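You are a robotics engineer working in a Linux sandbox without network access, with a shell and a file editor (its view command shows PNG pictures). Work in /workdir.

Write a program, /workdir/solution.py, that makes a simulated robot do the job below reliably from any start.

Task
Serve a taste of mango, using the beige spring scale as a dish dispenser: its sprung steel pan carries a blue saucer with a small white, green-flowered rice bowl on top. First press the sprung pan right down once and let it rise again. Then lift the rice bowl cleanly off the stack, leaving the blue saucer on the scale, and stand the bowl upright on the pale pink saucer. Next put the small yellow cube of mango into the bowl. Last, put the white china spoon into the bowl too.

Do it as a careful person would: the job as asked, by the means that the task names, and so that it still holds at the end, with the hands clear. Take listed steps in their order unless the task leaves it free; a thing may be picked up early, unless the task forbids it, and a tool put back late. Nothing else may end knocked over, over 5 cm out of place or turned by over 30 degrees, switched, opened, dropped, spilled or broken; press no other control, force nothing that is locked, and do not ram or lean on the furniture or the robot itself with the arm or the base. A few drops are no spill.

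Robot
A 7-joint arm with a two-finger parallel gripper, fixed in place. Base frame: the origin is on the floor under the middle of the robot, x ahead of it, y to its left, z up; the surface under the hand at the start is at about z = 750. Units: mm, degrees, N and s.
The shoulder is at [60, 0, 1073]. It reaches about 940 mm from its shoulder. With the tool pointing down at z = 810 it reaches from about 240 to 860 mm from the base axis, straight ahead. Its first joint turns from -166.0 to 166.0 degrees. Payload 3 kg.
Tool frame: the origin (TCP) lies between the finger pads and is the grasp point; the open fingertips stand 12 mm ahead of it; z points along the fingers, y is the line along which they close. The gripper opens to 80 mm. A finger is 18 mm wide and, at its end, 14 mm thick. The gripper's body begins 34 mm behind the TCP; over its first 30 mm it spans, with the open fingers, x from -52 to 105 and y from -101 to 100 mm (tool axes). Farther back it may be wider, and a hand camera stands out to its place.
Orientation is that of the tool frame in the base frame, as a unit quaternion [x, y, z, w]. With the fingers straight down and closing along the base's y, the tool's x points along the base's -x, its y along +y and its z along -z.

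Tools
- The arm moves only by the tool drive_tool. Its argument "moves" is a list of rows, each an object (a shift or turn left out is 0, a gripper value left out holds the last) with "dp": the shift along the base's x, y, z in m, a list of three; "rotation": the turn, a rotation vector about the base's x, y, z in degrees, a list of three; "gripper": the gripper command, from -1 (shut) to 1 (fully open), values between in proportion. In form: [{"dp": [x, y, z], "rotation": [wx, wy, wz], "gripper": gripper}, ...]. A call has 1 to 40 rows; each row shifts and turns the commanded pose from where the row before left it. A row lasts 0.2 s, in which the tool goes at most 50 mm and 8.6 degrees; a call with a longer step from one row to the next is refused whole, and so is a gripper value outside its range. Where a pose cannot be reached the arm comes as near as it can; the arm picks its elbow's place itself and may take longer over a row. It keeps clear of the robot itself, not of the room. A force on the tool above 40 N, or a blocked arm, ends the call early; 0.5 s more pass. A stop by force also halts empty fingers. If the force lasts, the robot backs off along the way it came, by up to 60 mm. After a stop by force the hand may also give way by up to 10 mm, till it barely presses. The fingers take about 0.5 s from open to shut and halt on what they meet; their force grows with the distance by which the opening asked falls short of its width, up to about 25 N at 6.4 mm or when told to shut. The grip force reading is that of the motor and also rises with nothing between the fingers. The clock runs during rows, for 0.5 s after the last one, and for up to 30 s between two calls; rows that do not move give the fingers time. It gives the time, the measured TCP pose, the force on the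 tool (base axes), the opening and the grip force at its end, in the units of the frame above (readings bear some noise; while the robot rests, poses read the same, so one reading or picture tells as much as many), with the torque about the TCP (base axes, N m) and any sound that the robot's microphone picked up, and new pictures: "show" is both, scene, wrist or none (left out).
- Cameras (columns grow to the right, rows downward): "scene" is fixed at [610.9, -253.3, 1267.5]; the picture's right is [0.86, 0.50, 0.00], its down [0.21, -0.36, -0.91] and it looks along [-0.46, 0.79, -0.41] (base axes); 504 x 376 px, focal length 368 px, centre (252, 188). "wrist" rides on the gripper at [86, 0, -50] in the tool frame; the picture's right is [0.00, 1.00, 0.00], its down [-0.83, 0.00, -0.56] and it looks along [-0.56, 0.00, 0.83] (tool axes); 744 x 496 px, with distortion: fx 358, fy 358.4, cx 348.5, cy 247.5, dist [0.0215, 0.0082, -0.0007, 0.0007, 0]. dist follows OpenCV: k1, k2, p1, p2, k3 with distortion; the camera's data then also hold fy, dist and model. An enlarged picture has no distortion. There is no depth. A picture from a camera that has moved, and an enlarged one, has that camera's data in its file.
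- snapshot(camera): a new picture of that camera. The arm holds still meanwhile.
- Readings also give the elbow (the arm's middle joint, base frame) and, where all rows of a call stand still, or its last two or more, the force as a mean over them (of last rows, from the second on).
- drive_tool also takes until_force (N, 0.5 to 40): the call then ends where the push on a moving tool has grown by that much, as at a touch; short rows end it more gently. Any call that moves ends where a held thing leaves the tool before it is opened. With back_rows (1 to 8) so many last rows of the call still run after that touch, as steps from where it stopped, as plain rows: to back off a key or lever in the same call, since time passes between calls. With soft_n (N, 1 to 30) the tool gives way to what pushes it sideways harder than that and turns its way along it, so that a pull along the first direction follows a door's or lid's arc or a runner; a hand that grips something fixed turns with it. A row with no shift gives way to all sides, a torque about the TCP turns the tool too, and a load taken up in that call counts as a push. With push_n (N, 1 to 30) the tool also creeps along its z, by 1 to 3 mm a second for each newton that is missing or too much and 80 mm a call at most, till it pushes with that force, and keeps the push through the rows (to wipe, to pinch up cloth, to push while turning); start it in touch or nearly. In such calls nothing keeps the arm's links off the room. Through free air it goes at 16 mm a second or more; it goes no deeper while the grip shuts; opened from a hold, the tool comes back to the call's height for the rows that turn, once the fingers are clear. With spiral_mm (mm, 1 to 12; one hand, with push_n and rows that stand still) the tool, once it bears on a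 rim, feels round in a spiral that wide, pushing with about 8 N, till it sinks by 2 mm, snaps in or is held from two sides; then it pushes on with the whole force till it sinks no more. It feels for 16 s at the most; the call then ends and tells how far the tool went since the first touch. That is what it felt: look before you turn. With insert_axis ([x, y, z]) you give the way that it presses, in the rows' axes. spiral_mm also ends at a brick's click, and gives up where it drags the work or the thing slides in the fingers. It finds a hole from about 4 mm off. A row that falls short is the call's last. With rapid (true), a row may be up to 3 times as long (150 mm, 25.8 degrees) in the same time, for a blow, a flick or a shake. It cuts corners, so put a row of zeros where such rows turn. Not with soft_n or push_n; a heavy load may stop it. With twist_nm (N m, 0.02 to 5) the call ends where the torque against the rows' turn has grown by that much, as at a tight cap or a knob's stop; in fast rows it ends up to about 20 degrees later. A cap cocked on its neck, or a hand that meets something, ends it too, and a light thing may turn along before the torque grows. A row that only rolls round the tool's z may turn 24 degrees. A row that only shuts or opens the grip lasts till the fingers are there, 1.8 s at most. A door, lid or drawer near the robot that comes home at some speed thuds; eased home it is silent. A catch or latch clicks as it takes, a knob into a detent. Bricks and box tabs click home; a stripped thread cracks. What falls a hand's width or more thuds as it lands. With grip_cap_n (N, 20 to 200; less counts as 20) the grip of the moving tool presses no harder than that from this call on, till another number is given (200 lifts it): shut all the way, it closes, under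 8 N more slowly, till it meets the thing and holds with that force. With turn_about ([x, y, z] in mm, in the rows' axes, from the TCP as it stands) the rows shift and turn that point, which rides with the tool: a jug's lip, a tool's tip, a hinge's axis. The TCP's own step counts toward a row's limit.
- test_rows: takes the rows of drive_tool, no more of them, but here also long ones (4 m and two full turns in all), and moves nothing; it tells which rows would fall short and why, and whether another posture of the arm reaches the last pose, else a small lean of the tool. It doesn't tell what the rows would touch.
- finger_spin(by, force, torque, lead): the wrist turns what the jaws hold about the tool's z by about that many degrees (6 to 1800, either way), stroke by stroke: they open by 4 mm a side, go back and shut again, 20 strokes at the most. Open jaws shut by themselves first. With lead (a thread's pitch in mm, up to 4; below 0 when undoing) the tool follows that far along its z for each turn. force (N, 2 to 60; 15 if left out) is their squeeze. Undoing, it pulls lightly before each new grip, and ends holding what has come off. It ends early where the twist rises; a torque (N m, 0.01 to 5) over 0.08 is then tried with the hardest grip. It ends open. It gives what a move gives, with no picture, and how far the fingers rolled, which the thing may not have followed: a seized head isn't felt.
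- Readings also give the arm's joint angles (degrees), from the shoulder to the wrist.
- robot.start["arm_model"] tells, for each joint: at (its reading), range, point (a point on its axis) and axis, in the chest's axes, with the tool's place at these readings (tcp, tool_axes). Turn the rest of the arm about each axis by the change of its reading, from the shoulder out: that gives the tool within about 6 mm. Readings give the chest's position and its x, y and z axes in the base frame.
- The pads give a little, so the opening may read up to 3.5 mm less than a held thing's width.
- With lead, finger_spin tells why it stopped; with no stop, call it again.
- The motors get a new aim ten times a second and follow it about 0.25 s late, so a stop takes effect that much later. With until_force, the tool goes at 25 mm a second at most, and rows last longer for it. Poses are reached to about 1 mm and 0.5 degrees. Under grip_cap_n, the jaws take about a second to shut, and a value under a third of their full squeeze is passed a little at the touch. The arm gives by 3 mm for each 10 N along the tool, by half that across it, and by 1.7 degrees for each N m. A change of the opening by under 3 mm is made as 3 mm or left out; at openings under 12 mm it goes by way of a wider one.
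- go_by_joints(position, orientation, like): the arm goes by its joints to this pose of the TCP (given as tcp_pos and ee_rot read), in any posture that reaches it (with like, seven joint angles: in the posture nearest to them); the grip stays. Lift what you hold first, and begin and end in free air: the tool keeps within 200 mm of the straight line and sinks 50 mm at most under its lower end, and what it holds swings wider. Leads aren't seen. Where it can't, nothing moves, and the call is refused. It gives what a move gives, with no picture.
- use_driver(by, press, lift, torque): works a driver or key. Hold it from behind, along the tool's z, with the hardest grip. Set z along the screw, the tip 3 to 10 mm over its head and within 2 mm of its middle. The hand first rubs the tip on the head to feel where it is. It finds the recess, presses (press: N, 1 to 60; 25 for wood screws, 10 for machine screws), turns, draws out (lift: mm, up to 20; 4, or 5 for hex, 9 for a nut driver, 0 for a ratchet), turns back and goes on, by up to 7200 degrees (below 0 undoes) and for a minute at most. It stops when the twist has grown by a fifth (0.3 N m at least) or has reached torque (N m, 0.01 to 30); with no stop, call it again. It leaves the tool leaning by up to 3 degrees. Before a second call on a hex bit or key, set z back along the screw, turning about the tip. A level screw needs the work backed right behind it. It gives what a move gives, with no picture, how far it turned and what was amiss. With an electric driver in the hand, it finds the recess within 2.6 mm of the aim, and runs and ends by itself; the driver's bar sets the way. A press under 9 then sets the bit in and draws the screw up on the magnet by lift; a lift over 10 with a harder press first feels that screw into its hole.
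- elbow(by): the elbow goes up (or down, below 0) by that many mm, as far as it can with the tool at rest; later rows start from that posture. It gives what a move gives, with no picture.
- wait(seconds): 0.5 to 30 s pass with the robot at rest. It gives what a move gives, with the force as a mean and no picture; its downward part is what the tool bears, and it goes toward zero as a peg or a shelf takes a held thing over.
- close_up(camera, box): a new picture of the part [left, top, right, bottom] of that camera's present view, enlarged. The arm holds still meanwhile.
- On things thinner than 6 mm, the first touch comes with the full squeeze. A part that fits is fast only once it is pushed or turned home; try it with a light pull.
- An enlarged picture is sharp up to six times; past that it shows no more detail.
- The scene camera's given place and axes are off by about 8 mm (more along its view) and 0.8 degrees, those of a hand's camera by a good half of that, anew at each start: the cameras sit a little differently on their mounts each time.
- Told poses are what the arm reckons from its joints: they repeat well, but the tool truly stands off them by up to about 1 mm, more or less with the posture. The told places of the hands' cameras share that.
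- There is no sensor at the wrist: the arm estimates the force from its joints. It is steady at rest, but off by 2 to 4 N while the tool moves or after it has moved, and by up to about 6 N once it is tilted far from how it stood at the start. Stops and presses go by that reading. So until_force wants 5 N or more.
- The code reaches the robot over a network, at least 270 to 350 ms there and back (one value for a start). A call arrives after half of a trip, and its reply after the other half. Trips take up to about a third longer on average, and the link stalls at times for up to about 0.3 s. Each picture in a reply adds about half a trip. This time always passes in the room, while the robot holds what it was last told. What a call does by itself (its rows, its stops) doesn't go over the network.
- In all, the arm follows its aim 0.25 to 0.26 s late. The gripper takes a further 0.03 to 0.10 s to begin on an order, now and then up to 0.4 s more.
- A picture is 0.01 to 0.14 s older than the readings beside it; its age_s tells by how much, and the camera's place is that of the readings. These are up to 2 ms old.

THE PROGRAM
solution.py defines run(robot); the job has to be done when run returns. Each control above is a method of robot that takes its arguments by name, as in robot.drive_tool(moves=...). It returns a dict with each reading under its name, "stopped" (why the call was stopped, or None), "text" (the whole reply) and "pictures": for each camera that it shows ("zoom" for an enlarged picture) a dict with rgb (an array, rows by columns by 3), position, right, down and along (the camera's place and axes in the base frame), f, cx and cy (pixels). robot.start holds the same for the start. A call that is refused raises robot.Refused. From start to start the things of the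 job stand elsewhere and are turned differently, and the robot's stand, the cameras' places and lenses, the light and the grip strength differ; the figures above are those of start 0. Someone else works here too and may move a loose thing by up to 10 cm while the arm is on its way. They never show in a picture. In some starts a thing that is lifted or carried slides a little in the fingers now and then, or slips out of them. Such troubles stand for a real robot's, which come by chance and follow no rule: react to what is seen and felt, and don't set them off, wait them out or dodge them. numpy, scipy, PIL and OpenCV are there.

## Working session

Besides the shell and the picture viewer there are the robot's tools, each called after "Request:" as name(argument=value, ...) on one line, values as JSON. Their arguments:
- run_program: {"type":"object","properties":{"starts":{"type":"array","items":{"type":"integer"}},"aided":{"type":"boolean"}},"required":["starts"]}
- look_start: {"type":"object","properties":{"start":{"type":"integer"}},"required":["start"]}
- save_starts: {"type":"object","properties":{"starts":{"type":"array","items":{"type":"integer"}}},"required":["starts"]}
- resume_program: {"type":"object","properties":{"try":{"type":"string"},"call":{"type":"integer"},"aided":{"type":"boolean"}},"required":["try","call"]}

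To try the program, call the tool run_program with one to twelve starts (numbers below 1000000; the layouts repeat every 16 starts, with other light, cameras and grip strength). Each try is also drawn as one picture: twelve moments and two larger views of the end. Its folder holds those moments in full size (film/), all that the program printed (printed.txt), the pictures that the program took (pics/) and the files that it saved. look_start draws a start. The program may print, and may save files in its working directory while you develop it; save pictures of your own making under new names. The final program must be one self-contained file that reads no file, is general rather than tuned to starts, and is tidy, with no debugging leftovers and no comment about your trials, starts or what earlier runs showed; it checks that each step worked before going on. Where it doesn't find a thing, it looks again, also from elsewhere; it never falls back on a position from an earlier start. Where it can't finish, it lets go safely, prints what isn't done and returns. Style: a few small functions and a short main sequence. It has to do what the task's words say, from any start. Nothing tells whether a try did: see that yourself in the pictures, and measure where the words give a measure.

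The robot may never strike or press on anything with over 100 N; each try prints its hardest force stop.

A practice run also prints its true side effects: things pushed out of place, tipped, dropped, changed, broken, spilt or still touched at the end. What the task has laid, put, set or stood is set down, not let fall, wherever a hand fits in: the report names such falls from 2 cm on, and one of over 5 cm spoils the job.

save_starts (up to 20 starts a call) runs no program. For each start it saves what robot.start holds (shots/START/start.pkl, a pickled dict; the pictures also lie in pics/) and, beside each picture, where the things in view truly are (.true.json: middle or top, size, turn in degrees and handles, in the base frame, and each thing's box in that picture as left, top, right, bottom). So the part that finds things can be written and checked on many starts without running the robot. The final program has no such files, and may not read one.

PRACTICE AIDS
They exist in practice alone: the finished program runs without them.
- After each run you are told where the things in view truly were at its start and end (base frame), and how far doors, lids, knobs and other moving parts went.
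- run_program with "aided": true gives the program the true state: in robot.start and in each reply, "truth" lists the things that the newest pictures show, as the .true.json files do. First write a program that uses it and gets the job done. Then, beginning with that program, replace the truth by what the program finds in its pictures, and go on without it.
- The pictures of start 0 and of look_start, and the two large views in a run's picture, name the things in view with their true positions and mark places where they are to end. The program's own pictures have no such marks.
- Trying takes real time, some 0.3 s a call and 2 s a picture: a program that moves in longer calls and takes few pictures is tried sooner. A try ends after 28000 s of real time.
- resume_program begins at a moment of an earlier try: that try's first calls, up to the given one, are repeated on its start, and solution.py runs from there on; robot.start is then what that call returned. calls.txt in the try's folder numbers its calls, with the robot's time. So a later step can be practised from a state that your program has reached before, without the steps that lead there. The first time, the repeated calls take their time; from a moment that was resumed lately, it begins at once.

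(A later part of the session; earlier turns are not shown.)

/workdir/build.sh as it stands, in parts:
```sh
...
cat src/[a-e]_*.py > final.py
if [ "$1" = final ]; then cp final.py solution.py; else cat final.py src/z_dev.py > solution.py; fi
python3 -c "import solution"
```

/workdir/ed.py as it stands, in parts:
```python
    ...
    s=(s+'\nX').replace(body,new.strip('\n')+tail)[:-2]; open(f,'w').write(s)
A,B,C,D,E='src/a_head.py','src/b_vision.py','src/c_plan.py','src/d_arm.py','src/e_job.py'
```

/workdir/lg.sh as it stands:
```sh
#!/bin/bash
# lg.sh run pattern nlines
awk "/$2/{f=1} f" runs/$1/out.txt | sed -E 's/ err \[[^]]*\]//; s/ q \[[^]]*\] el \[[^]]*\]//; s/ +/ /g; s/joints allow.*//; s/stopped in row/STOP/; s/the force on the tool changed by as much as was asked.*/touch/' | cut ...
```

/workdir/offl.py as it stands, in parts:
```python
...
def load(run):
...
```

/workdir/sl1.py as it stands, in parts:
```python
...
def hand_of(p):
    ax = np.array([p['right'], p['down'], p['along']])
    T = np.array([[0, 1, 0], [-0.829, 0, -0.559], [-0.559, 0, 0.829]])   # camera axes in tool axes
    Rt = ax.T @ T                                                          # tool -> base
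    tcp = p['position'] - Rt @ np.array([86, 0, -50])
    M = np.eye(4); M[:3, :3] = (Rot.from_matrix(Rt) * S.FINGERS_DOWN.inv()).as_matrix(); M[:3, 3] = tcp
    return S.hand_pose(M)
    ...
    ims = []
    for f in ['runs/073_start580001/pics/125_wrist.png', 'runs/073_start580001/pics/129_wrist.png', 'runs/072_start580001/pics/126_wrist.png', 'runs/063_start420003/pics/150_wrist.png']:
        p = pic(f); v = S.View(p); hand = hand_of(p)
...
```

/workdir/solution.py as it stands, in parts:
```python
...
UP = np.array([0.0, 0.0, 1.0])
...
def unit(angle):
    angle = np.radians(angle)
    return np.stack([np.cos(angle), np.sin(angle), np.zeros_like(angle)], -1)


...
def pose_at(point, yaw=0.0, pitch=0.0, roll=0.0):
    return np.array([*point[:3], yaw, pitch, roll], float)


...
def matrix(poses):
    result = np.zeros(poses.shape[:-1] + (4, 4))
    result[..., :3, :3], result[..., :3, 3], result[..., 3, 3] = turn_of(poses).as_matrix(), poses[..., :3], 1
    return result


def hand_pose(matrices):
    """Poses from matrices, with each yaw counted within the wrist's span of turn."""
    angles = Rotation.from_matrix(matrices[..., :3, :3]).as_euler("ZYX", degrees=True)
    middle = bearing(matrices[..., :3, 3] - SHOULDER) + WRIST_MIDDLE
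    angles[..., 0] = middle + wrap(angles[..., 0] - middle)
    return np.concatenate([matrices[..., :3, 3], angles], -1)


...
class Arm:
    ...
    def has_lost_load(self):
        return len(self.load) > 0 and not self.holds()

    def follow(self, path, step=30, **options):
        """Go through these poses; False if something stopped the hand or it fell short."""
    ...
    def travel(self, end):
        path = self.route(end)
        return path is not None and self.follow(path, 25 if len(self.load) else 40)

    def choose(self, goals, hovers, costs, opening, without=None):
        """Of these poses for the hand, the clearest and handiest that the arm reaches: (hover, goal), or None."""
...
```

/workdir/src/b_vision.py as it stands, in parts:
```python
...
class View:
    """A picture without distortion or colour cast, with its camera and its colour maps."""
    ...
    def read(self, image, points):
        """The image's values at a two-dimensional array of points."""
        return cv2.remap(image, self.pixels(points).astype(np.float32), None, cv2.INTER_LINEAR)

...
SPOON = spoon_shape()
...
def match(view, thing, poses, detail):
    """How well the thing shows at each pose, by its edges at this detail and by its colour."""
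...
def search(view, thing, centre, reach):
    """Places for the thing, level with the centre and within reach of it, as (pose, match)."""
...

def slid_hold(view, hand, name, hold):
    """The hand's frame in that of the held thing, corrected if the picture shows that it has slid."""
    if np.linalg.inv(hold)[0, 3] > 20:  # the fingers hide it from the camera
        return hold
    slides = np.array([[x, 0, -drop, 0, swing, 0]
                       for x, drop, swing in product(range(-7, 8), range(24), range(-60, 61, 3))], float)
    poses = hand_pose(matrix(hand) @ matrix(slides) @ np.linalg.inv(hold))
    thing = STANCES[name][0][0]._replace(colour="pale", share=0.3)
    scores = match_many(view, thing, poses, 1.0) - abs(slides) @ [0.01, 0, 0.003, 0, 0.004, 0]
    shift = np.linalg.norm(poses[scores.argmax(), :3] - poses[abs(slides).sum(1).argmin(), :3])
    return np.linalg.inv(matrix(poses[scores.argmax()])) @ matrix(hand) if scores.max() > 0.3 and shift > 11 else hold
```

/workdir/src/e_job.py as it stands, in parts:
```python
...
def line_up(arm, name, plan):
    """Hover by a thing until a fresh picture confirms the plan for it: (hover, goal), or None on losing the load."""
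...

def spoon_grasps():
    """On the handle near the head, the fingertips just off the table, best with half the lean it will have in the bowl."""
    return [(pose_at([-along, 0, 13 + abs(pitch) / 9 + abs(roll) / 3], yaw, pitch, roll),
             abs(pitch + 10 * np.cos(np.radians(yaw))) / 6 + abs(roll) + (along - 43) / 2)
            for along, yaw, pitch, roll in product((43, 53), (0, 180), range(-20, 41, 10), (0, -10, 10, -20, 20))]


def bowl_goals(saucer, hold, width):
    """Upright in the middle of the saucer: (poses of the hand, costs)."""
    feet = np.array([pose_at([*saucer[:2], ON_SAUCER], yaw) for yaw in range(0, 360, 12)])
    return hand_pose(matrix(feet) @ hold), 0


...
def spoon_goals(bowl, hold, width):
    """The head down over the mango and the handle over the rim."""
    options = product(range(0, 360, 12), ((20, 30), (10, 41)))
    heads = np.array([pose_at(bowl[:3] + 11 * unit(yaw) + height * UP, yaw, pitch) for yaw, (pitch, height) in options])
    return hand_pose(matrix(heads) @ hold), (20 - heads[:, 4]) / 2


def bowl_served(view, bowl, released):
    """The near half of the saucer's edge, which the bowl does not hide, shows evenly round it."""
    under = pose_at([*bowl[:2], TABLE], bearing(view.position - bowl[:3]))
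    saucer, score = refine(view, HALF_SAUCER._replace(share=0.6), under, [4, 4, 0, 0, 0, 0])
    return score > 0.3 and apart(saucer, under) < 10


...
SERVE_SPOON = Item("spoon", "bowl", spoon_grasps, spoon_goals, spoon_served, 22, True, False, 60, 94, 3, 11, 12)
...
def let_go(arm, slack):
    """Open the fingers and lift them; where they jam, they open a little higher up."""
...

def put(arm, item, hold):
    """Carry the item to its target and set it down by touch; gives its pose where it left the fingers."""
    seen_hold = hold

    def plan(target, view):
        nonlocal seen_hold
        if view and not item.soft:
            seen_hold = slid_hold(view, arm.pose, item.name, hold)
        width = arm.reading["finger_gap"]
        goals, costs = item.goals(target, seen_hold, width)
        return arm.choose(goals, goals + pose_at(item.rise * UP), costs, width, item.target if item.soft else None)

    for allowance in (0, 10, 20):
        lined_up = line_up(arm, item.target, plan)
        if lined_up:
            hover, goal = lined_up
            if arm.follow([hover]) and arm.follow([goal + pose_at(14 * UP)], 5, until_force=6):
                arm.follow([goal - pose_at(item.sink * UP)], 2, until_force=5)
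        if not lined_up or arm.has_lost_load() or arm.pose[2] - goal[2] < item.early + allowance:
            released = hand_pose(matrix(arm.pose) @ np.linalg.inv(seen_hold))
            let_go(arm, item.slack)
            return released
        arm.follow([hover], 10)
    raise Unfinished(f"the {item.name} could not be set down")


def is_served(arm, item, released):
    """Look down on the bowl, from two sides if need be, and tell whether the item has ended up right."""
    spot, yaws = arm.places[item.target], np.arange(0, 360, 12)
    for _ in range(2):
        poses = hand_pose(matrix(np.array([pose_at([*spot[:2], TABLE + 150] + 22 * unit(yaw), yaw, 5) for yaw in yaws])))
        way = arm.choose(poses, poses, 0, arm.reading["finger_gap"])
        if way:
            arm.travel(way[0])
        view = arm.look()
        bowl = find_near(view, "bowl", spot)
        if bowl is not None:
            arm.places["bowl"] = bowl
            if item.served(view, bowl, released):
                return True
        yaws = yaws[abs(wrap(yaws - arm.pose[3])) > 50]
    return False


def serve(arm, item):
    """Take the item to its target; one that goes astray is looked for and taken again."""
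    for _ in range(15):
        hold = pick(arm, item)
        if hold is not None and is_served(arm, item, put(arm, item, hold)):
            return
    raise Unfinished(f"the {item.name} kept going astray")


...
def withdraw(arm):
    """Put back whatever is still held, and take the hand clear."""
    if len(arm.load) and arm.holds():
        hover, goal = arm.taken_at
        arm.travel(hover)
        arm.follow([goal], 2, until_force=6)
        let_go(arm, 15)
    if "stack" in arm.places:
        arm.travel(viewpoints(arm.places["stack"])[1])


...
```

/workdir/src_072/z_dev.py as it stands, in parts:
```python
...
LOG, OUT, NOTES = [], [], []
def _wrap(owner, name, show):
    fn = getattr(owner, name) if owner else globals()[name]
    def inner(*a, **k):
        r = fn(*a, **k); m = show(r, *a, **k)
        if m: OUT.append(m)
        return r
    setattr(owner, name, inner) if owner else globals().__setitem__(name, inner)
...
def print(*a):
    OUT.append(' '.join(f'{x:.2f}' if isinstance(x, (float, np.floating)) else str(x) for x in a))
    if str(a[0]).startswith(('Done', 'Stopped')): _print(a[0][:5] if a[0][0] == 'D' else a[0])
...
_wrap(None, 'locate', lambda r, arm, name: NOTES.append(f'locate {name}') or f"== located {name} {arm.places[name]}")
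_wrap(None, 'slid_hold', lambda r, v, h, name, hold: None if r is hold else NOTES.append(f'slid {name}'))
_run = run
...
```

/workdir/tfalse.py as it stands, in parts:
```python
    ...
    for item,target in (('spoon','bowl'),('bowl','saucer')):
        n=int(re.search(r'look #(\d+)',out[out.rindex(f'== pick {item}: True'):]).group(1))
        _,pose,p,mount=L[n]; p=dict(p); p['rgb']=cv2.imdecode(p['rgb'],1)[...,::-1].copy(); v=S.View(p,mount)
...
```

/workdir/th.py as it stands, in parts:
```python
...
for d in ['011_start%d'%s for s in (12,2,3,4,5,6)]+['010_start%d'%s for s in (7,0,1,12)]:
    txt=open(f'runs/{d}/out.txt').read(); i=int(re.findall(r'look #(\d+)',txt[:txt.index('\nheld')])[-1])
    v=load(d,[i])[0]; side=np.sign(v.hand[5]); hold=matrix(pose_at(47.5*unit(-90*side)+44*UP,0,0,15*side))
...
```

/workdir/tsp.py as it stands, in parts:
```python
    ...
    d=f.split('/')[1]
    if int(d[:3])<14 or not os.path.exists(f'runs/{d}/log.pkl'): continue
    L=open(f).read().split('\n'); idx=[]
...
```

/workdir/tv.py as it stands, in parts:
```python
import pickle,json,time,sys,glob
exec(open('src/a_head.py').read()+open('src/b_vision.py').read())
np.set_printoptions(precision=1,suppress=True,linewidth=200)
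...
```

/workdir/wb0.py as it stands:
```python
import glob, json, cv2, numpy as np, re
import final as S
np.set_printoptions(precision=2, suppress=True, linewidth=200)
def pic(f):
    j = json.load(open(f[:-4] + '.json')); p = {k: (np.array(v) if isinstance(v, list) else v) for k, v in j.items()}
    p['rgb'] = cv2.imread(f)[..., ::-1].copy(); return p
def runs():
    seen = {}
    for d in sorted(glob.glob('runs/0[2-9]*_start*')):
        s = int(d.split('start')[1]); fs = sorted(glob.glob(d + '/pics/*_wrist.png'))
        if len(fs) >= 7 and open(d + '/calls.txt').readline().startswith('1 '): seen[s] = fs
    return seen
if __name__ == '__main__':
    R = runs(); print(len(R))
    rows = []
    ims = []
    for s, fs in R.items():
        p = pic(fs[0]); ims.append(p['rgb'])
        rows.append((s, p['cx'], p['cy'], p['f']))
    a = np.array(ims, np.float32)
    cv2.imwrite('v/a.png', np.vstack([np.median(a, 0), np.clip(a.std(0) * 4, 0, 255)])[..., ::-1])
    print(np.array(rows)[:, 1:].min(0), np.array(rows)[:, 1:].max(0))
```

Request:
run_program(starts=[700001,700010,700013,700014,700015,700011], aided=true)

```text
start 700001: the program ran to its end; ended at 400 s after 206 calls; force stops 0; side effects: none; picture: runs/080_start700001/film.png
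truly, at the start (base frame, mm): spring scale pan middle [424.0, 636.0, 951.0], slid to 2.2 (shut 0.0, open 22.0); green-flowered rice bowl middle [424.0, 636.0, 979.0], turned -135.0 degrees; melamine saucer middle [505.0, 317.0, 761.0], turned 32.0 degrees; mango piece middle [308.0, 485.0, 762.0], turned 139.0 degrees; china spoon middle [189.0, 739.0, 757.0], turned -28.0 degrees; melamine saucer middle [424.0, 636.0, 958.0], turned -135.0 degrees
truly, at the end (base frame, mm): spring scale pan middle [424.0, 636.0, 952.0], slid to 0.6 (shut 0.0, open 22.0); green-flowered rice bowl middle [502.0, 316.0, 782.0], turned -132.0 degrees; melamine saucer middle [505.0, 317.0, 761.0], turned 32.0 degrees; mango piece middle [500.0, 318.0, 770.0], turned 137.0 degrees; china spoon middle [189.0, 739.0, 757.0], turned -28.0 degrees; melamine saucer middle [424.0, 636.0, 960.0], turned -135.0 degrees
truly, parts that move: spring scale pan slides from 0 (shut) to 22 (open) mm: 2.2 at the start, 0.6 to 2.2 on the way, 0.6 at the end; spring scale needle turns from 0 (shut) to 360 (open) degrees: 35.2 at the start, 10 to 35.2 on the way, 10 at the end; salad spinner crank turns from 0 (shut) to 360 (open) degrees: 0 at the start, 0 to 0 on the way, 0 at the end
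Stopped, as the hand found no clear way to the spoon. Not done: put the spoon into the bowl.
locate spoon, locate spoon, locate spoon, locate spoon, locate spoon, locate spoon, locate spoon, locate spoon, locate spoon, locate spoon

start 700010: the program ran to its end; ended at 301 s after 146 calls; force stops 0; side effects: none; picture: runs/080_start700010/film.png
truly, at the start (base frame, mm): spring scale pan middle [389.0, 601.0, 951.0], slid to 2.2 (shut 0.0, open 22.0); green-flowered rice bowl middle [389.0, 601.0, 979.0], turned -135.0 degrees; melamine saucer middle [489.0, 190.0, 761.0], turned -167.0 degrees; mango piece middle [369.0, 366.0, 762.0], turned -28.0 degrees; china spoon middle [105.0, 542.0, 757.0], turned -36.0 degrees; melamine saucer middle [389.0, 601.0, 958.0], turned -135.0 degrees; spring scale middle [389.0, 601.0, 833.0], turned -135.0 degrees
truly, at the end (base frame, mm): spring scale pan middle [389.0, 601.0, 952.0], slid to 0.6 (shut 0.0, open 22.0); green-flowered rice bowl middle [490.0, 188.0, 782.0], turned -133.0 degrees; melamine saucer middle [489.0, 190.0, 761.0], turned -167.0 degrees; mango piece middle [491.0, 187.0, 770.0], turned -30.0 degrees; china spoon middle [104.0, 540.0, 757.0], turned -36.0 degrees; melamine saucer middle [389.0, 601.0, 960.0], turned -135.0 degrees; spring scale middle [389.0, 601.0, 833.0], turned -135.0 degrees
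truly, parts that move: spring scale pan slides from 0 (shut) to 22 (open) mm: 2.2 at the start, 0.6 to 2.8 on the way, 0.6 at the end; spring scale needle turns from 0 (shut) to 360 (open) degrees: 35.2 at the start, 35.2 to 35.2 on the way, 35.2 at the end; salad spinner crank turns from 0 (shut) to 360 (open) degrees: 0 at the start, 0 to 0 on the way, 0 at the end
Stopped, as the spoon could not be set down. Not done: put the spoon into the bowl.
head seen, slid spoon, slid spoon

start 700013: the program ran to its end; ended at 314 s after 142 calls; force stops 0; side effects: none; picture: runs/080_start700013/film.png
truly, at the start (base frame, mm): spring scale pan middle [389.0, 601.0, 951.0], slid to 2.2 (shut 0.0, open 22.0); green-flowered rice bowl middle [389.0, 601.0, 979.0], turned -135.0 degrees; melamine saucer middle [488.0, 202.0, 761.0], turned 156.0 degrees; mango piece middle [290.0, 337.0, 762.0], turned -138.0 degrees; china spoon middle [126.0, 701.0, 757.0], turned 141.0 degrees; melamine saucer middle [389.0, 601.0, 958.0], turned -135.0 degrees
truly, at the end (base frame, mm): spring scale pan middle [389.0, 601.0, 952.0], slid to 0.6 (shut 0.0, open 22.0); green-flowered rice bowl middle [488.0, 200.0, 782.0], turned -132.0 degrees; melamine saucer middle [488.0, 202.0, 761.0], turned 156.0 degrees; mango piece middle [489.0, 201.0, 770.0], turned -144.0 degrees; china spoon middle [128.0, 701.0, 757.0], turned 140.0 degrees; melamine saucer middle [389.0, 601.0, 960.0], turned -135.0 degrees; spring scale middle [389.0, 601.0, 833.0], turned -135.0 degrees
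truly, parts that move: spring scale pan slides from 0 (shut) to 22 (open) mm: 2.2 at the start, 0.6 to 2.8 on the way, 0.6 at the end; spring scale needle turns from 0 (shut) to 360 (open) degrees: 35.2 at the start, 35.2 to 35.2 on the way, 35.2 at the end; salad spinner crank turns from 0 (shut) to 360 (open) degrees: 0 at the start, 0 to 0 on the way, 0 at the end
Stopped, as the spoon could not be set down. Not done: put the spoon into the bowl.
head hidden

start 700014: the program ran to its end; ended at 321 s after 144 calls; force stops 0; side effects: none; picture: runs/080_start700014/film.png
truly, at the start (base frame, mm): spring scale pan middle [424.0, 636.0, 951.0], slid to 2.2 (shut 0.0, open 22.0); green-flowered rice bowl middle [424.0, 636.0, 979.0], turned -135.0 degrees; melamine saucer middle [518.0, 230.0, 761.0], turned 99.0 degrees; mango piece middle [515.0, 434.0, 762.0], turned 37.0 degrees; china spoon middle [182.0, 634.0, 757.0], turned -3.0 degrees; melamine saucer middle [424.0, 636.0, 958.0], turned -135.0 degrees
truly, at the end (base frame, mm): spring scale pan middle [424.0, 636.0, 952.0], slid to 0.6 (shut 0.0, open 22.0); green-flowered rice bowl middle [520.0, 232.0, 782.0], turned -132.0 degrees; melamine saucer middle [519.0, 230.0, 761.0], turned 99.0 degrees; mango piece middle [522.0, 230.0, 770.0], turned 36.0 degrees; china spoon middle [181.0, 633.0, 757.0], turned -3.0 degrees; melamine saucer middle [424.0, 636.0, 960.0], turned -135.0 degrees
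truly, parts that move: spring scale pan slides from 0 (shut) to 22 (open) mm: 2.2 at the start, 0.6 to 2.4 on the way, 0.6 at the end; spring scale needle turns from 0 (shut) to 360 (open) degrees: 35.2 at the start, 35.2 to 35.2 on the way, 35.2 at the end; salad spinner crank turns from 0 (shut) to 360 (open) degrees: 0 at the start, 0 to 0 on the way, 0 at the end
Stopped, as the spoon could not be set down. Not done: put the spoon into the bowl.
head seen

start 700015: the program ran to its end; ended at 226 s after 116 calls; force stops 0; side effects: none; picture: runs/080_start700015/film.png
truly, at the start (base frame, mm): spring scale pan middle [424.0, 566.0, 951.0], slid to 2.2 (shut 0.0, open 22.0); green-flowered rice bowl middle [424.0, 566.0, 979.0], turned -135.0 degrees; melamine saucer middle [607.0, 135.0, 761.0], turned 40.0 degrees; mango piece middle [348.0, 429.0, 762.0], turned -23.0 degrees; china spoon middle [182.0, 622.0, 757.0], turned 63.0 degrees; melamine saucer middle [424.0, 566.0, 958.0], turned -135.0 degrees
truly, at the end (base frame, mm): spring scale pan middle [424.0, 566.0, 952.0], slid to 0.6 (shut 0.0, open 22.0); green-flowered rice bowl middle [608.0, 137.0, 782.0], turned -132.0 degrees; melamine saucer middle [608.0, 135.0, 761.0], turned 39.0 degrees; mango piece middle [609.0, 132.0, 770.0], turned -5.0 degrees; china spoon middle [219.0, 582.0, 757.0], turned 61.0 degrees; melamine saucer middle [424.0, 566.0, 960.0], turned -135.0 degrees; spring scale middle [424.0, 566.0, 833.0], turned -135.0 degrees
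truly, parts that move: spring scale pan slides from 0 (shut) to 22 (open) mm: 2.2 at the start, 0.6 to 2.3 on the way, 0.6 at the end; spring scale needle turns from 0 (shut) to 360 (open) degrees: 35.2 at the start, 10 to 35.2 on the way, 10 at the end; salad spinner crank turns from 0 (shut) to 360 (open) degrees: 0 at the start, 0 to 0 on the way, 0 at the end
Stopped, as the spoon could not be set down. Not done: put the spoon into the bowl.
head hidden

start 700011: the program ran to its end; ended at 472 s after 237 calls; force stops 0; side effects: none; picture: runs/080_start700011/film.png
truly, at the start (base frame, mm): spring scale pan middle [424.0, 566.0, 951.0], slid to 2.2 (shut 0.0, open 22.0); green-flowered rice bowl middle [424.0, 566.0, 979.0], turned -135.0 degrees; melamine saucer middle [554.0, 238.0, 761.0], turned -44.0 degrees; mango piece middle [121.0, 554.0, 762.0], turned 13.0 degrees; china spoon middle [215.0, 461.0, 757.0], turned 161.0 degrees; melamine saucer middle [424.0, 566.0, 958.0], turned -135.0 degrees
truly, at the end (base frame, mm): spring scale pan middle [424.0, 566.0, 952.0], slid to 0.6 (shut 0.0, open 22.0); green-flowered rice bowl middle [553.0, 236.0, 782.0], turned -132.0 degrees; melamine saucer middle [554.0, 238.0, 761.0], turned -44.0 degrees; mango piece middle [552.0, 238.0, 770.0], turned 11.0 degrees; china spoon middle [215.0, 461.0, 757.0], turned 161.0 degrees; melamine saucer middle [424.0, 566.0, 960.0], turned -135.0 degrees; spring scale middle [424.0, 566.0, 833.0], turned -135.0 degrees
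truly, parts that move: spring scale pan slides from 0 (shut) to 22 (open) mm: 2.2 at the start, 0.6 to 2.2 on the way, 0.6 at the end; spring scale needle turns from 0 (shut) to 360 (open) degrees: 35.2 at the start, 10 to 35.2 on the way, 10 at the end; salad spinner crank turns from 0 (shut) to 360 (open) degrees: 0 at the start, 0 to 0 on the way, 0 at the end
Stopped, as the hand found no clear way to the spoon. Not done: put the spoon into the bowl.
locate spoon, locate spoon, locate spoon, locate spoon, locate spoon, locate spoon, locate spoon, locate spoon, locate spoon, locate spoon
```

```bash
cd /workdir && for s in 700010 700014 700013; do echo "-- $s"; ./lg.sh 080_start$s "== pick spoon: True" 22 150 | grep -v "750. 0. \]"; done; python3 - <<'EOF'
import cv2, glob, numpy as np
ims = []
for s in (700010, 700014, 700013, 700015):
    f = sorted(glob.glob(f'runs/080_start{s}/pics/*_wrist.png'))
    ims.append([cv2.resize(cv2.imread(x), None, fx=.66, fy=.66, interpolation=cv2.INTER_AREA) for x in (f[-4:-1] if s == 700010 else f[-3:])])
cv2.imwrite('v/a.png', np.vstack([np.hstack(r) for r in ims]))
EOF
```

```text
-- 700010
== pick spoon: True
choose [469.1 201.5 811.9 144. -10. 0. ] gap [22.6]
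t238.6 go(5) [469.1 201.5 905.9 144. -10. 0. ] F [0.1, 0.1, -1.2] gap 7.0 41.4 
look #13
 search bowl 130: [488.9 187.1 754. 0. ] 0.72; [500.1 178.3 754. 0. ] 0.36
choose [464.4 204.9 820.1 144. 35. 0. ] gap [20.1]
t243.6 go(5) [464.4 204.9 914.1 144. 35. 0. ] F [-0.2, 1.0, -0.6] gap 7.0 41.0 
look #14
 search bowl 130: [489.2 186.9 754. 0. ] 1.02; [509.7 174.9 754. 0. ] 0.14
choose [474.9 197.3 813.1 144. 2. -0. ] gap [29.7]
t247.6 go(1) [474.9 197.3 907.1 144. 2. -0. ] F [-0.2, 0.6, -2.1] gap 7.0 40.8 
look #15
 search bowl 130: [489.1 186.9 754. 0. ] 0.79; [471.2 197.7 754. 0. ] 0.15
choose [469.2 201.4 811.9 144. -10. 0. ] gap [22.6]
t250.7 go(1) [469.2 201.4 905.9 144. -10. 0. ] F [0.2, 0.8, -1.6] gap 7.0 40.9 
t253.9 go(1) [469.2 201.4 825.9 144. -10. 0. ] F [0.0, -0.2, -0.7] gap 7.0 41.2 STOP 12: touch
t255.8 go(1) [469.2 201.4 905.9 144. -10. 0. ] F [-0.4, -0.8, -0.9] gap 7.0 40.8 
choose [469.2 201.4 811.9 144. -10. 0. ] gap [22.6]
t257.6 go(1) [469.2 201.4 905.9 144. -10. 0. ] F [-0.3, -1.1, -1.0] gap 7.0 41.2 
-- 700014
== pick spoon: True
choose [496.3 231.9 811.9 180. -10. 0. ] gap [22.5]
t259.9 go(5) [496.3 231.9 905.9 180. -10. 0. ] F [0.6, -0.1, 1.0] gap 7.6 22.2 
look #13
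 search bowl 130: [520.3 231. 754. 0. ] 0.73; [466.3 98.5 754. 0. ] 0.19
choose [495.7 231. 811.9 180. -10. 0. ] gap [22.5]
t263.2 go(1) [495.7 231. 905.9 180. -10. 0. ] F [0.6, -2.2, 0.2] gap 7.6 22.7 
t266.6 go(1) [495.7 231. 825.9 180. -10. 0. ] F [-0.2, -0.6, 1.2] gap 7.6 21.6 STOP 12: touch
t268.4 go(1) [495.7 231. 905.9 180. -10. 0. ] F [-0.3, 0.3, -0.8] gap 7.6 22.4 
choose [495.7 231. 811.9 180. -10. 0. ] gap [22.5]
t270.3 go(1) [495.7 231. 905.9 180. -10. 0. ] F [-0.2, 0.5, -0.4] gap 7.6 21.9 
look #14
 search bowl 130: [520.3 231.1 754. 0. ] 0.70; [465.9 98.5 754. 0. ] 0.20
choose [495.7 231.1 811.9 180. -10. 0. ] gap [22.5]
t273.5 go(1) [495.7 231.1 905.9 180. -10. 0. ] F [-0.1, 0.1, -0.6] gap 7.6 21.8 
t276.9 go(1) [495.7 231.1 825.9 180. -10. 0. ] F [0.6, -0.1, 2.0] gap 7.6 22.1 STOP 13: touch
t278.9 go(1) [495.7 231.1 905.9 180. -10. 0. ] F [-0.2, -0.7, 0.5] gap 7.6 22.2 
choose [495.7 231.1 811.9 180. -10. 0. ] gap [22.5]
t280.9 go(1) [495.7 231.1 905.9 180. -10. 0. ] F [0.5, -0.6, -0.1] gap 7.6 22.0 
look #15
-- 700013
== pick spoon: True
choose [508.7 184.9 811.9 144. 32. 0. ] gap [20.9]
t254.9 go(8) [508.7 184.9 905.9 144. 32. 0. ] F [-0.2, -1.0, -3.8] gap 7.0 44.5 
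look #13
 search bowl 130: [488.6 198.1 754. 0. ] 0.73; [362.4 182.5 754. 0. ] 0.19
choose [508.5 183.7 811.9 144. 32. 0. ] gap [20.9]
t257.6 go(1) [508.5 183.7 905.9 144. 32. 0. ] F [0.3, -1.0, -3.7] gap 7.0 44.1 
t261.1 go(1) [508.5 183.7 825.9 144. 32. 0. ] F [0.5, -0.6, -3.0] gap 7.0 44.1 STOP 13: touch
t263.3 go(1) [508.5 183.7 905.9 144. 32. 0. ] F [-1.4, -2.5, -2.8] gap 7.0 44.6 
choose [508.5 183.7 811.9 144. 32. 0. ] gap [20.9]
t265.2 go(1) [508.5 183.7 905.9 144. 32. 0. ] F [-0.9, -2.5, -2.3] gap 7.0 44.1 
look #14
 search bowl 130: [488.9 198.3 754. 0. ] 0.76; [363.4 182.7 754. 0. ] 0.15
choose [508.8 183.8 811.9 144. 32. 0. ] gap [20.9]
t267.9 go(1) [508.8 183.8 905.9 144. 32. 0. ] F [-0.8, -2.6, -2.0] gap 7.0 43.7 
t271.4 go(1) [508.8 183.8 825.9 144. 32. 0. ] F [-0.9, 1.1, -1.6] gap 7.0 43.7 STOP 13: touch
t273.6 go(1) [508.8 183.8 905.9 144. 32. 0. ] F [1.3, -1.1, -3.9] gap 7.0 44.0 
choose [508.8 183.8 811.9 144. 32. 0. ] gap [20.9]
t275.6 go(1) [508.8 183.8 905.9 144. 32. 0. ] F [0.6, -1.3, -3.5] gap 7.0 44.0 
look #15
```

View /workdir/v/a.png

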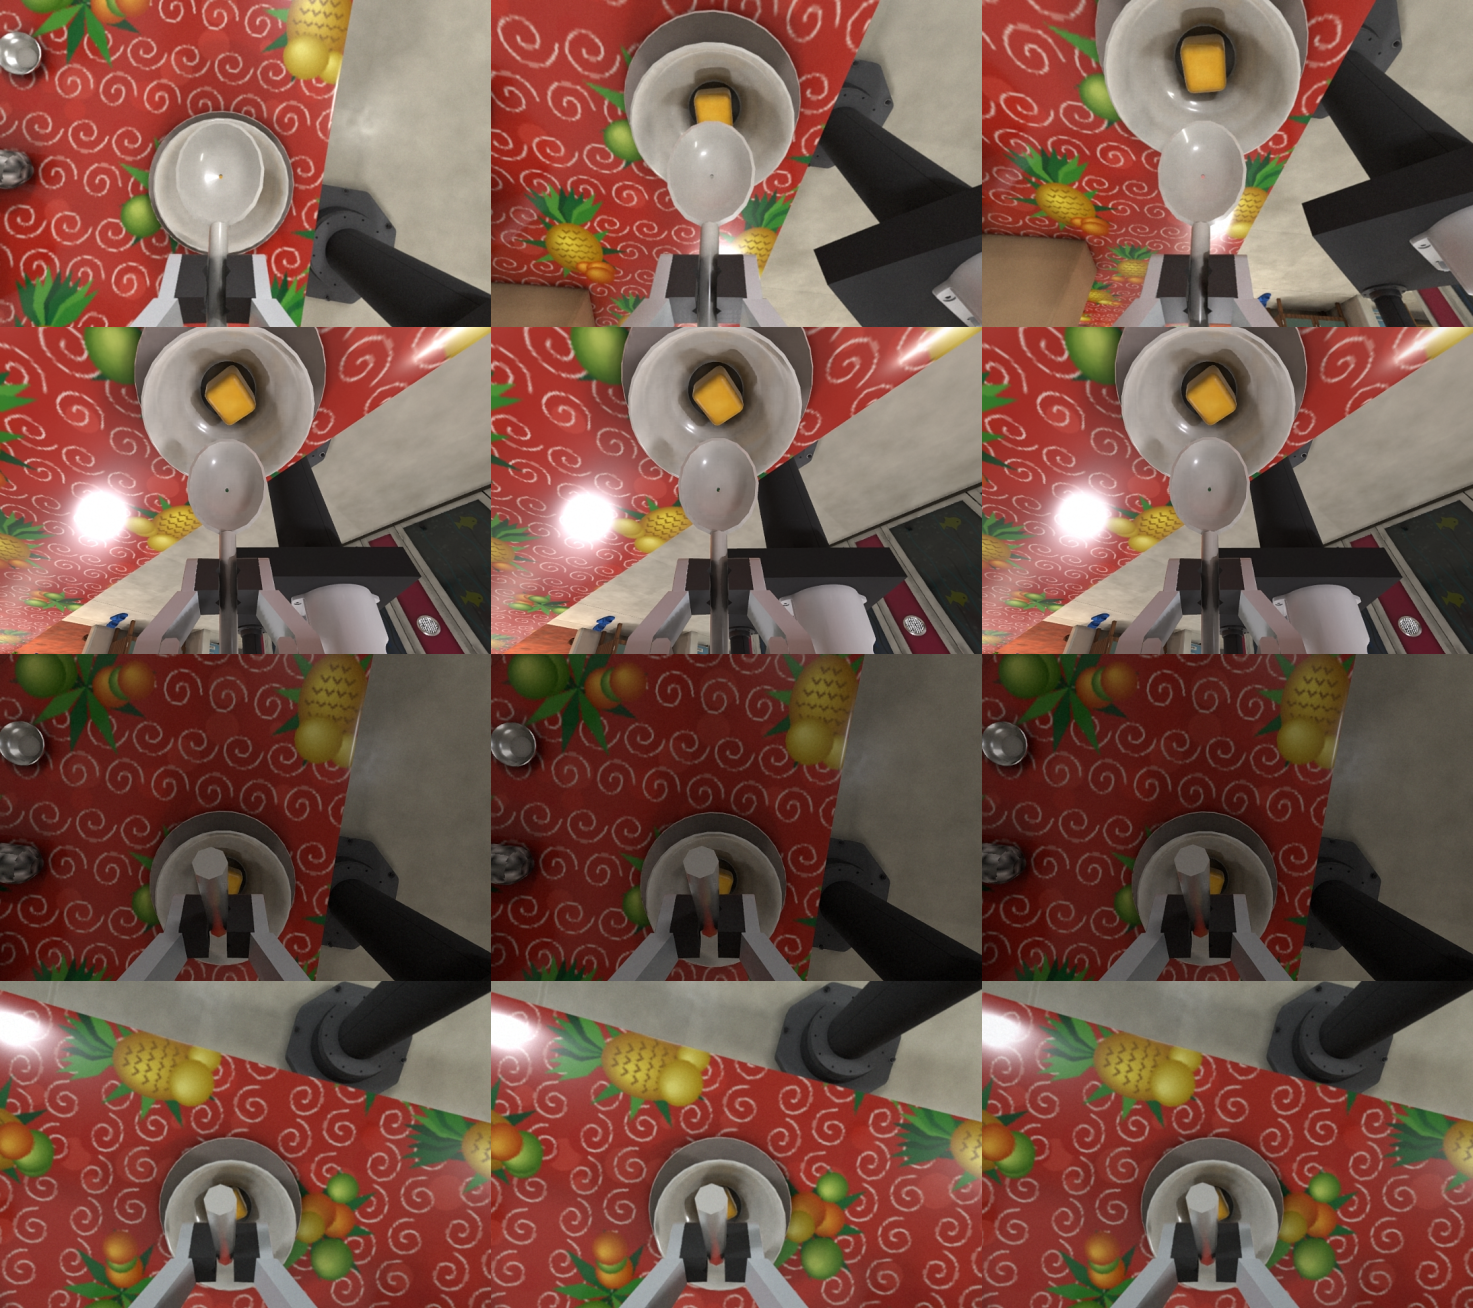

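```bash
cd /workdir && python3 - <<'EOF'
def sub(path, old, new):
    s = open(path).read(); assert s.count(old) == 1, (path, old, s.count(old)); open(path, 'w').write(s.replace(old, new))
def between(path, a, b):
    s = open(path).read(); i = s.index(a); return s[i:s.index(b, i)] if b else s[i:]
B, E = 'src/b_vision.py', 'src/e_job.py'
old = between(B, 'def slid_hold', None)
tail = old[len(old.rstrip()):]
sub(B, old, '''def slid(hold, swing, along=0, across=0):
    """The hand's frame in the spoon's, once its head has swung down and its handle has shifted in the fingers."""
    return matrix(pose_at([-along, across, 0])) @ hold @ matrix(pose_at([0, 0, 0], 0, -np.sign(hold[0, 0]) * swing))


def seen_hold(view, hand, hold):
    """The hold on the spoon, corrected if the picture shows that it has slid."""
    if hold[0, 0] > 0:  # the fingers hide its head from the camera
        return hold
    holds = np.array([slid(hold, *slide) for slide in product(range(-30, 73, 3), range(-8, 19, 2), (-2, 0, 2))])
    spoons = hand_pose(matrix(hand) @ np.linalg.inv([hold, *holds]))
    scores = match(view, SPOON._replace(colour="pale", share=0.7), spoons[1:], 1.0)
    shift = np.linalg.norm(spoons[1 + scores.argmax(), :3] - spoons[0, :3])
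    return holds[scores.argmax()] if scores.max() > 0.4 and shift > 8 else hold''' + tail)
sub(E, between(E, 'def spoon_grasps', 'def bowl_goals'), '''def spoon_grasps():
    """On the handle near the head, best with the head in view and half the lean that it will have in the bowl."""
    return [(pose_at([-along, 0, 13 + abs(pitch) / 9 + abs(roll) / 3], yaw, pitch, roll),
             abs(pitch + 10 * np.cos(np.radians(yaw))) / 6 + abs(roll) + (along - 43) / 2 + 3 * (yaw == 0))
            for along, yaw, pitch, roll in product((43, 53), (0, 180), range(-20, 41, 10), (0, -10, 10, -20, 20))]


''')
sub(E, between(E, '    options = product(range(0, 360, 12), ((20, 30)', 'def bowl_served'), '''    slopes = (20, 11, 30), (10, 11, 41), (35, 3, 35)
    heads = np.array([pose_at(bowl[:3] + ahead * unit(yaw) + height * UP, yaw, pitch)
                      for yaw, (pitch, ahead, height) in product(range(0, 360, 12), slopes)])
    return hand_pose(matrix(heads) @ hold), abs(heads[:, 4] - 20) / 2


''')
sub(E, between(E, 'def put(', 'def is_served'), '''def put_back(arm):
    """Set the load down where it was taken."""
    hover, goal = arm.taken_at
    arm.travel(hover)
    arm.follow([goal], 2, until_force=6)
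    let_go(arm, 15)


def put(arm, item, hold):
    """Set the item down on its target by touch; gives its pose where it left the fingers, or None if it was put back."""
    def plan(target, view):
        nonlocal hold
        if view and item is SERVE_SPOON:
            hold = seen_hold(view, arm.pose, hold)
        width = arm.reading["finger_gap"]
        goals, costs = item.goals(target, hold, width)
        return arm.choose(goals, goals + pose_at(item.rise * UP), costs, width, item.target if item.soft else None)

    for allowance in (0, 10, 20):
        lined_up = line_up(arm, item.target, plan)
        if lined_up:
            hover, goal = lined_up
            if arm.follow([hover]) and arm.follow([goal + pose_at(14 * UP)], 5, until_force=6):
                arm.follow([goal - pose_at(item.sink * UP)], 2, until_force=5)
        if not lined_up or arm.has_lost_load() or arm.pose[2] - goal[2] < item.early + allowance:
            released = hand_pose(matrix(arm.pose) @ np.linalg.inv(hold))
            let_go(arm, item.slack)
            return released
        if item is SERVE_SPOON:  # its tip hangs about a millimetre lower for each degree that it has swung
            hold = slid(hold, min(arm.pose[2] - goal[2], 50))
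        arm.follow([hover], 10)
    put_back(arm)
    return None


''')
sub(E, '''        if hold is not None and is_served(arm, item, put(arm, item, hold)):
''', '''        released = None if hold is None else put(arm, item, hold)
        if released is not None and is_served(arm, item, released):
''')
sub(E, '''        hover, goal = arm.taken_at
        arm.travel(hover)
        arm.follow([goal], 2, until_force=6)
        let_go(arm, 15)
    if "stack"''', '''        put_back(arm)
    if "stack"''')
sub('src/z_dev.py', "_wrap(None, 'slid_hold', lambda r, v, h, name, hold: None if r is hold else NOTES.append(f'slid {name}'))",
    "_wrap(None, 'seen_hold', lambda r, v, h, hold: None if r is hold else NOTES.append('slid spoon') or f'hold {r[:3, 3]} pitch {hand_pose(r)[4]:.0f}')")
EOF
./build.sh final; awk 'length>125' solution.py
cat > sl2.py <<'EOF'
from wb0 import *
from sl1 import hand_of
import pickle, time
def probe(view, hand, hold):
    sl = list(S.product(range(-30, 73, 3), range(-8, 19, 2), (-2, 0, 2)))
    holds = np.array([S.slid(hold, *s) for s in sl])
    sp = S.hand_pose(S.matrix(hand) @ np.linalg.inv([hold, *holds]))
    sc = S.match(view, S.SPOON._replace(colour='pale', share=0.7), sp[1:], 1.0); i = sc.argmax()
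    far = np.linalg.norm(sp[1:, :3] - sp[1 + i, :3], axis=1) > 10
    return f'{sl[i]} score {sc[i]:.2f} other {sc[far].max():.2f} shift {np.linalg.norm(sp[1 + i, :3] - sp[0, :3]):.0f}'
nominal = S.matrix(S.pose_at([-43, 0, 14.1], 180, 10, 0))
t = time.time()
for f in ['runs/073_start580001/pics/125_wrist.png', 'runs/073_start580001/pics/129_wrist.png']:
    p = pic(f); print('real slide', probe(S.View(p), hand_of(p), nominal))
print(time.time() - t)
for d, ks in (('080_start700010', (13, 14, 15)), ('080_start700014', (13, 14)), ('079_start580001', None), ('079_start7006', None), ('079_start700001', None), ('079_start700044', None)):
    L = pickle.load(open(f'runs/{d}/log.pkl', 'rb'))
    if ks is None:
        t = open(f'runs/{d}/out.txt').read(); ks = [int(re.search(r'look #(\d+)', t[t.index('== pick spoon: True'):]).group(1))]
    for k in ks:
        _, pose, p, mount = L[k]; p = dict(p); p['rgb'] = cv2.imdecode(p['rgb'], 1)[..., ::-1].copy()
        hold = S.matrix(S.pose_at([-43, 0, 13], 180, 0, 0)) if '700044' in d else nominal
        print(d, k, probe(S.View(p, mount), pose, hold))
EOF
python3 sl2.py
```

```text
real slide (42, 12, -2) score 0.80 other 0.46 shift 35
real slide (42, 12, -2) score 0.80 other 0.45 shift 35
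0.30740880966186523
080_start700010 13 (48, 8, 0) score 0.46 other 0.41 shift 38
080_start700010 14 (48, 8, 2) score 0.60 other 0.43 shift 39
080_start700010 15 (51, 8, 2) score 0.63 other 0.35 shift 41
080_start700014 13 (48, 10, 2) score 0.56 other 0.49 shift 39
080_start700014 14 (48, 10, 2) score 0.60 other 0.53 shift 39
079_start580001 15 (9, 2, 2) score 0.67 other 0.43 shift 7
079_start7006 15 (0, 0, 0) score 0.51 other 0.41 shift 0
079_start700001 15 (9, 0, 0) score 0.65 other 0.40 shift 7
079_start700044 15 (-6, 0, 0) score 0.61 other 0.54 shift 5
```

```bash
cd /workdir && ls && cat build.sh && cat exp_slide.py && wc -l src/*.py
```

```text
build.sh
casts.npy
data
e1.py
e10.py
e11.py
e2.py
e3.py
e4.py
e5.py
e6.py
e7.py
e8.py
e9.py
ed.py
exp_ab.py
exp_ab2.py
exp_bite.py
exp_bite2.py
exp_bite3.py
exp_bite4.py
exp_bite5.py
exp_far.py
exp_hold.py
exp_hold2.py
exp_peek.py
exp_press.py
exp_slide.py
exp_slip.py
exp_slip2.py
explib.py
final.py
final_063.py
final_072.py
lg.sh
margins.py
meas.py
meas2.py
offl.py
pics
runs
sheet.py
shots
show.py
sl1.py
sl2.py
solution.py
src
src_054
src_072
start0
summ.py
t2.py
t3.py
t300009.py
t4.py
tb.py
tb2.py
tc.py
tfalse.py
th.py
th2.py
th3.py
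tm2.py
tsp.py
tv.py
tv2.py
v
wb0.py
wb1.py
wb2.py
wb3.py
wb4.pkl
wb4.py
#!/bin/bash
cd /workdir
cat src/[a-e]_*.py > final.py
if [ "$1" = final ]; then cp final.py solution.py; else cat final.py src/z_dev.py > solution.py; fi
python3 -c "import solution"


# ---- experiment: the spoon is really held steeper than believed, on the first pick only
_take, _pick2, _n = take_hold, pick, [0]
def press_pan(arm): pass
def pick(arm, item):
    if item.name == "spoon" and not _n[0]:
        item = item._replace(grasps=lambda: [(pose_at([-53, 0, 13 + abs(p) / 9], y, p), c) for y, p, c in SIDES])
    return _pick2(arm, item)
def take_hold(arm, item, goal):
    hold = _take(arm, item, goal)
    if item.name == "spoon" and hold is not None and not _n[0]:
        _n[0] = 1
        seen = hold[0, 0] < 0
        NOTES.append("head seen" if seen else "head hidden")
        return matrix(pose_at([-43, 0, 14], 180 if seen else 0, 10 if seen else 12))
    return hold
SIDES = [(180, 55, 0), (0, -28, 0)]
   92 src/a_head.py
  233 src/b_vision.py
  130 src/c_plan.py
  100 src/d_arm.py
  400 src/e_job.py
   48 src/z_dev.py
 1003 total
```

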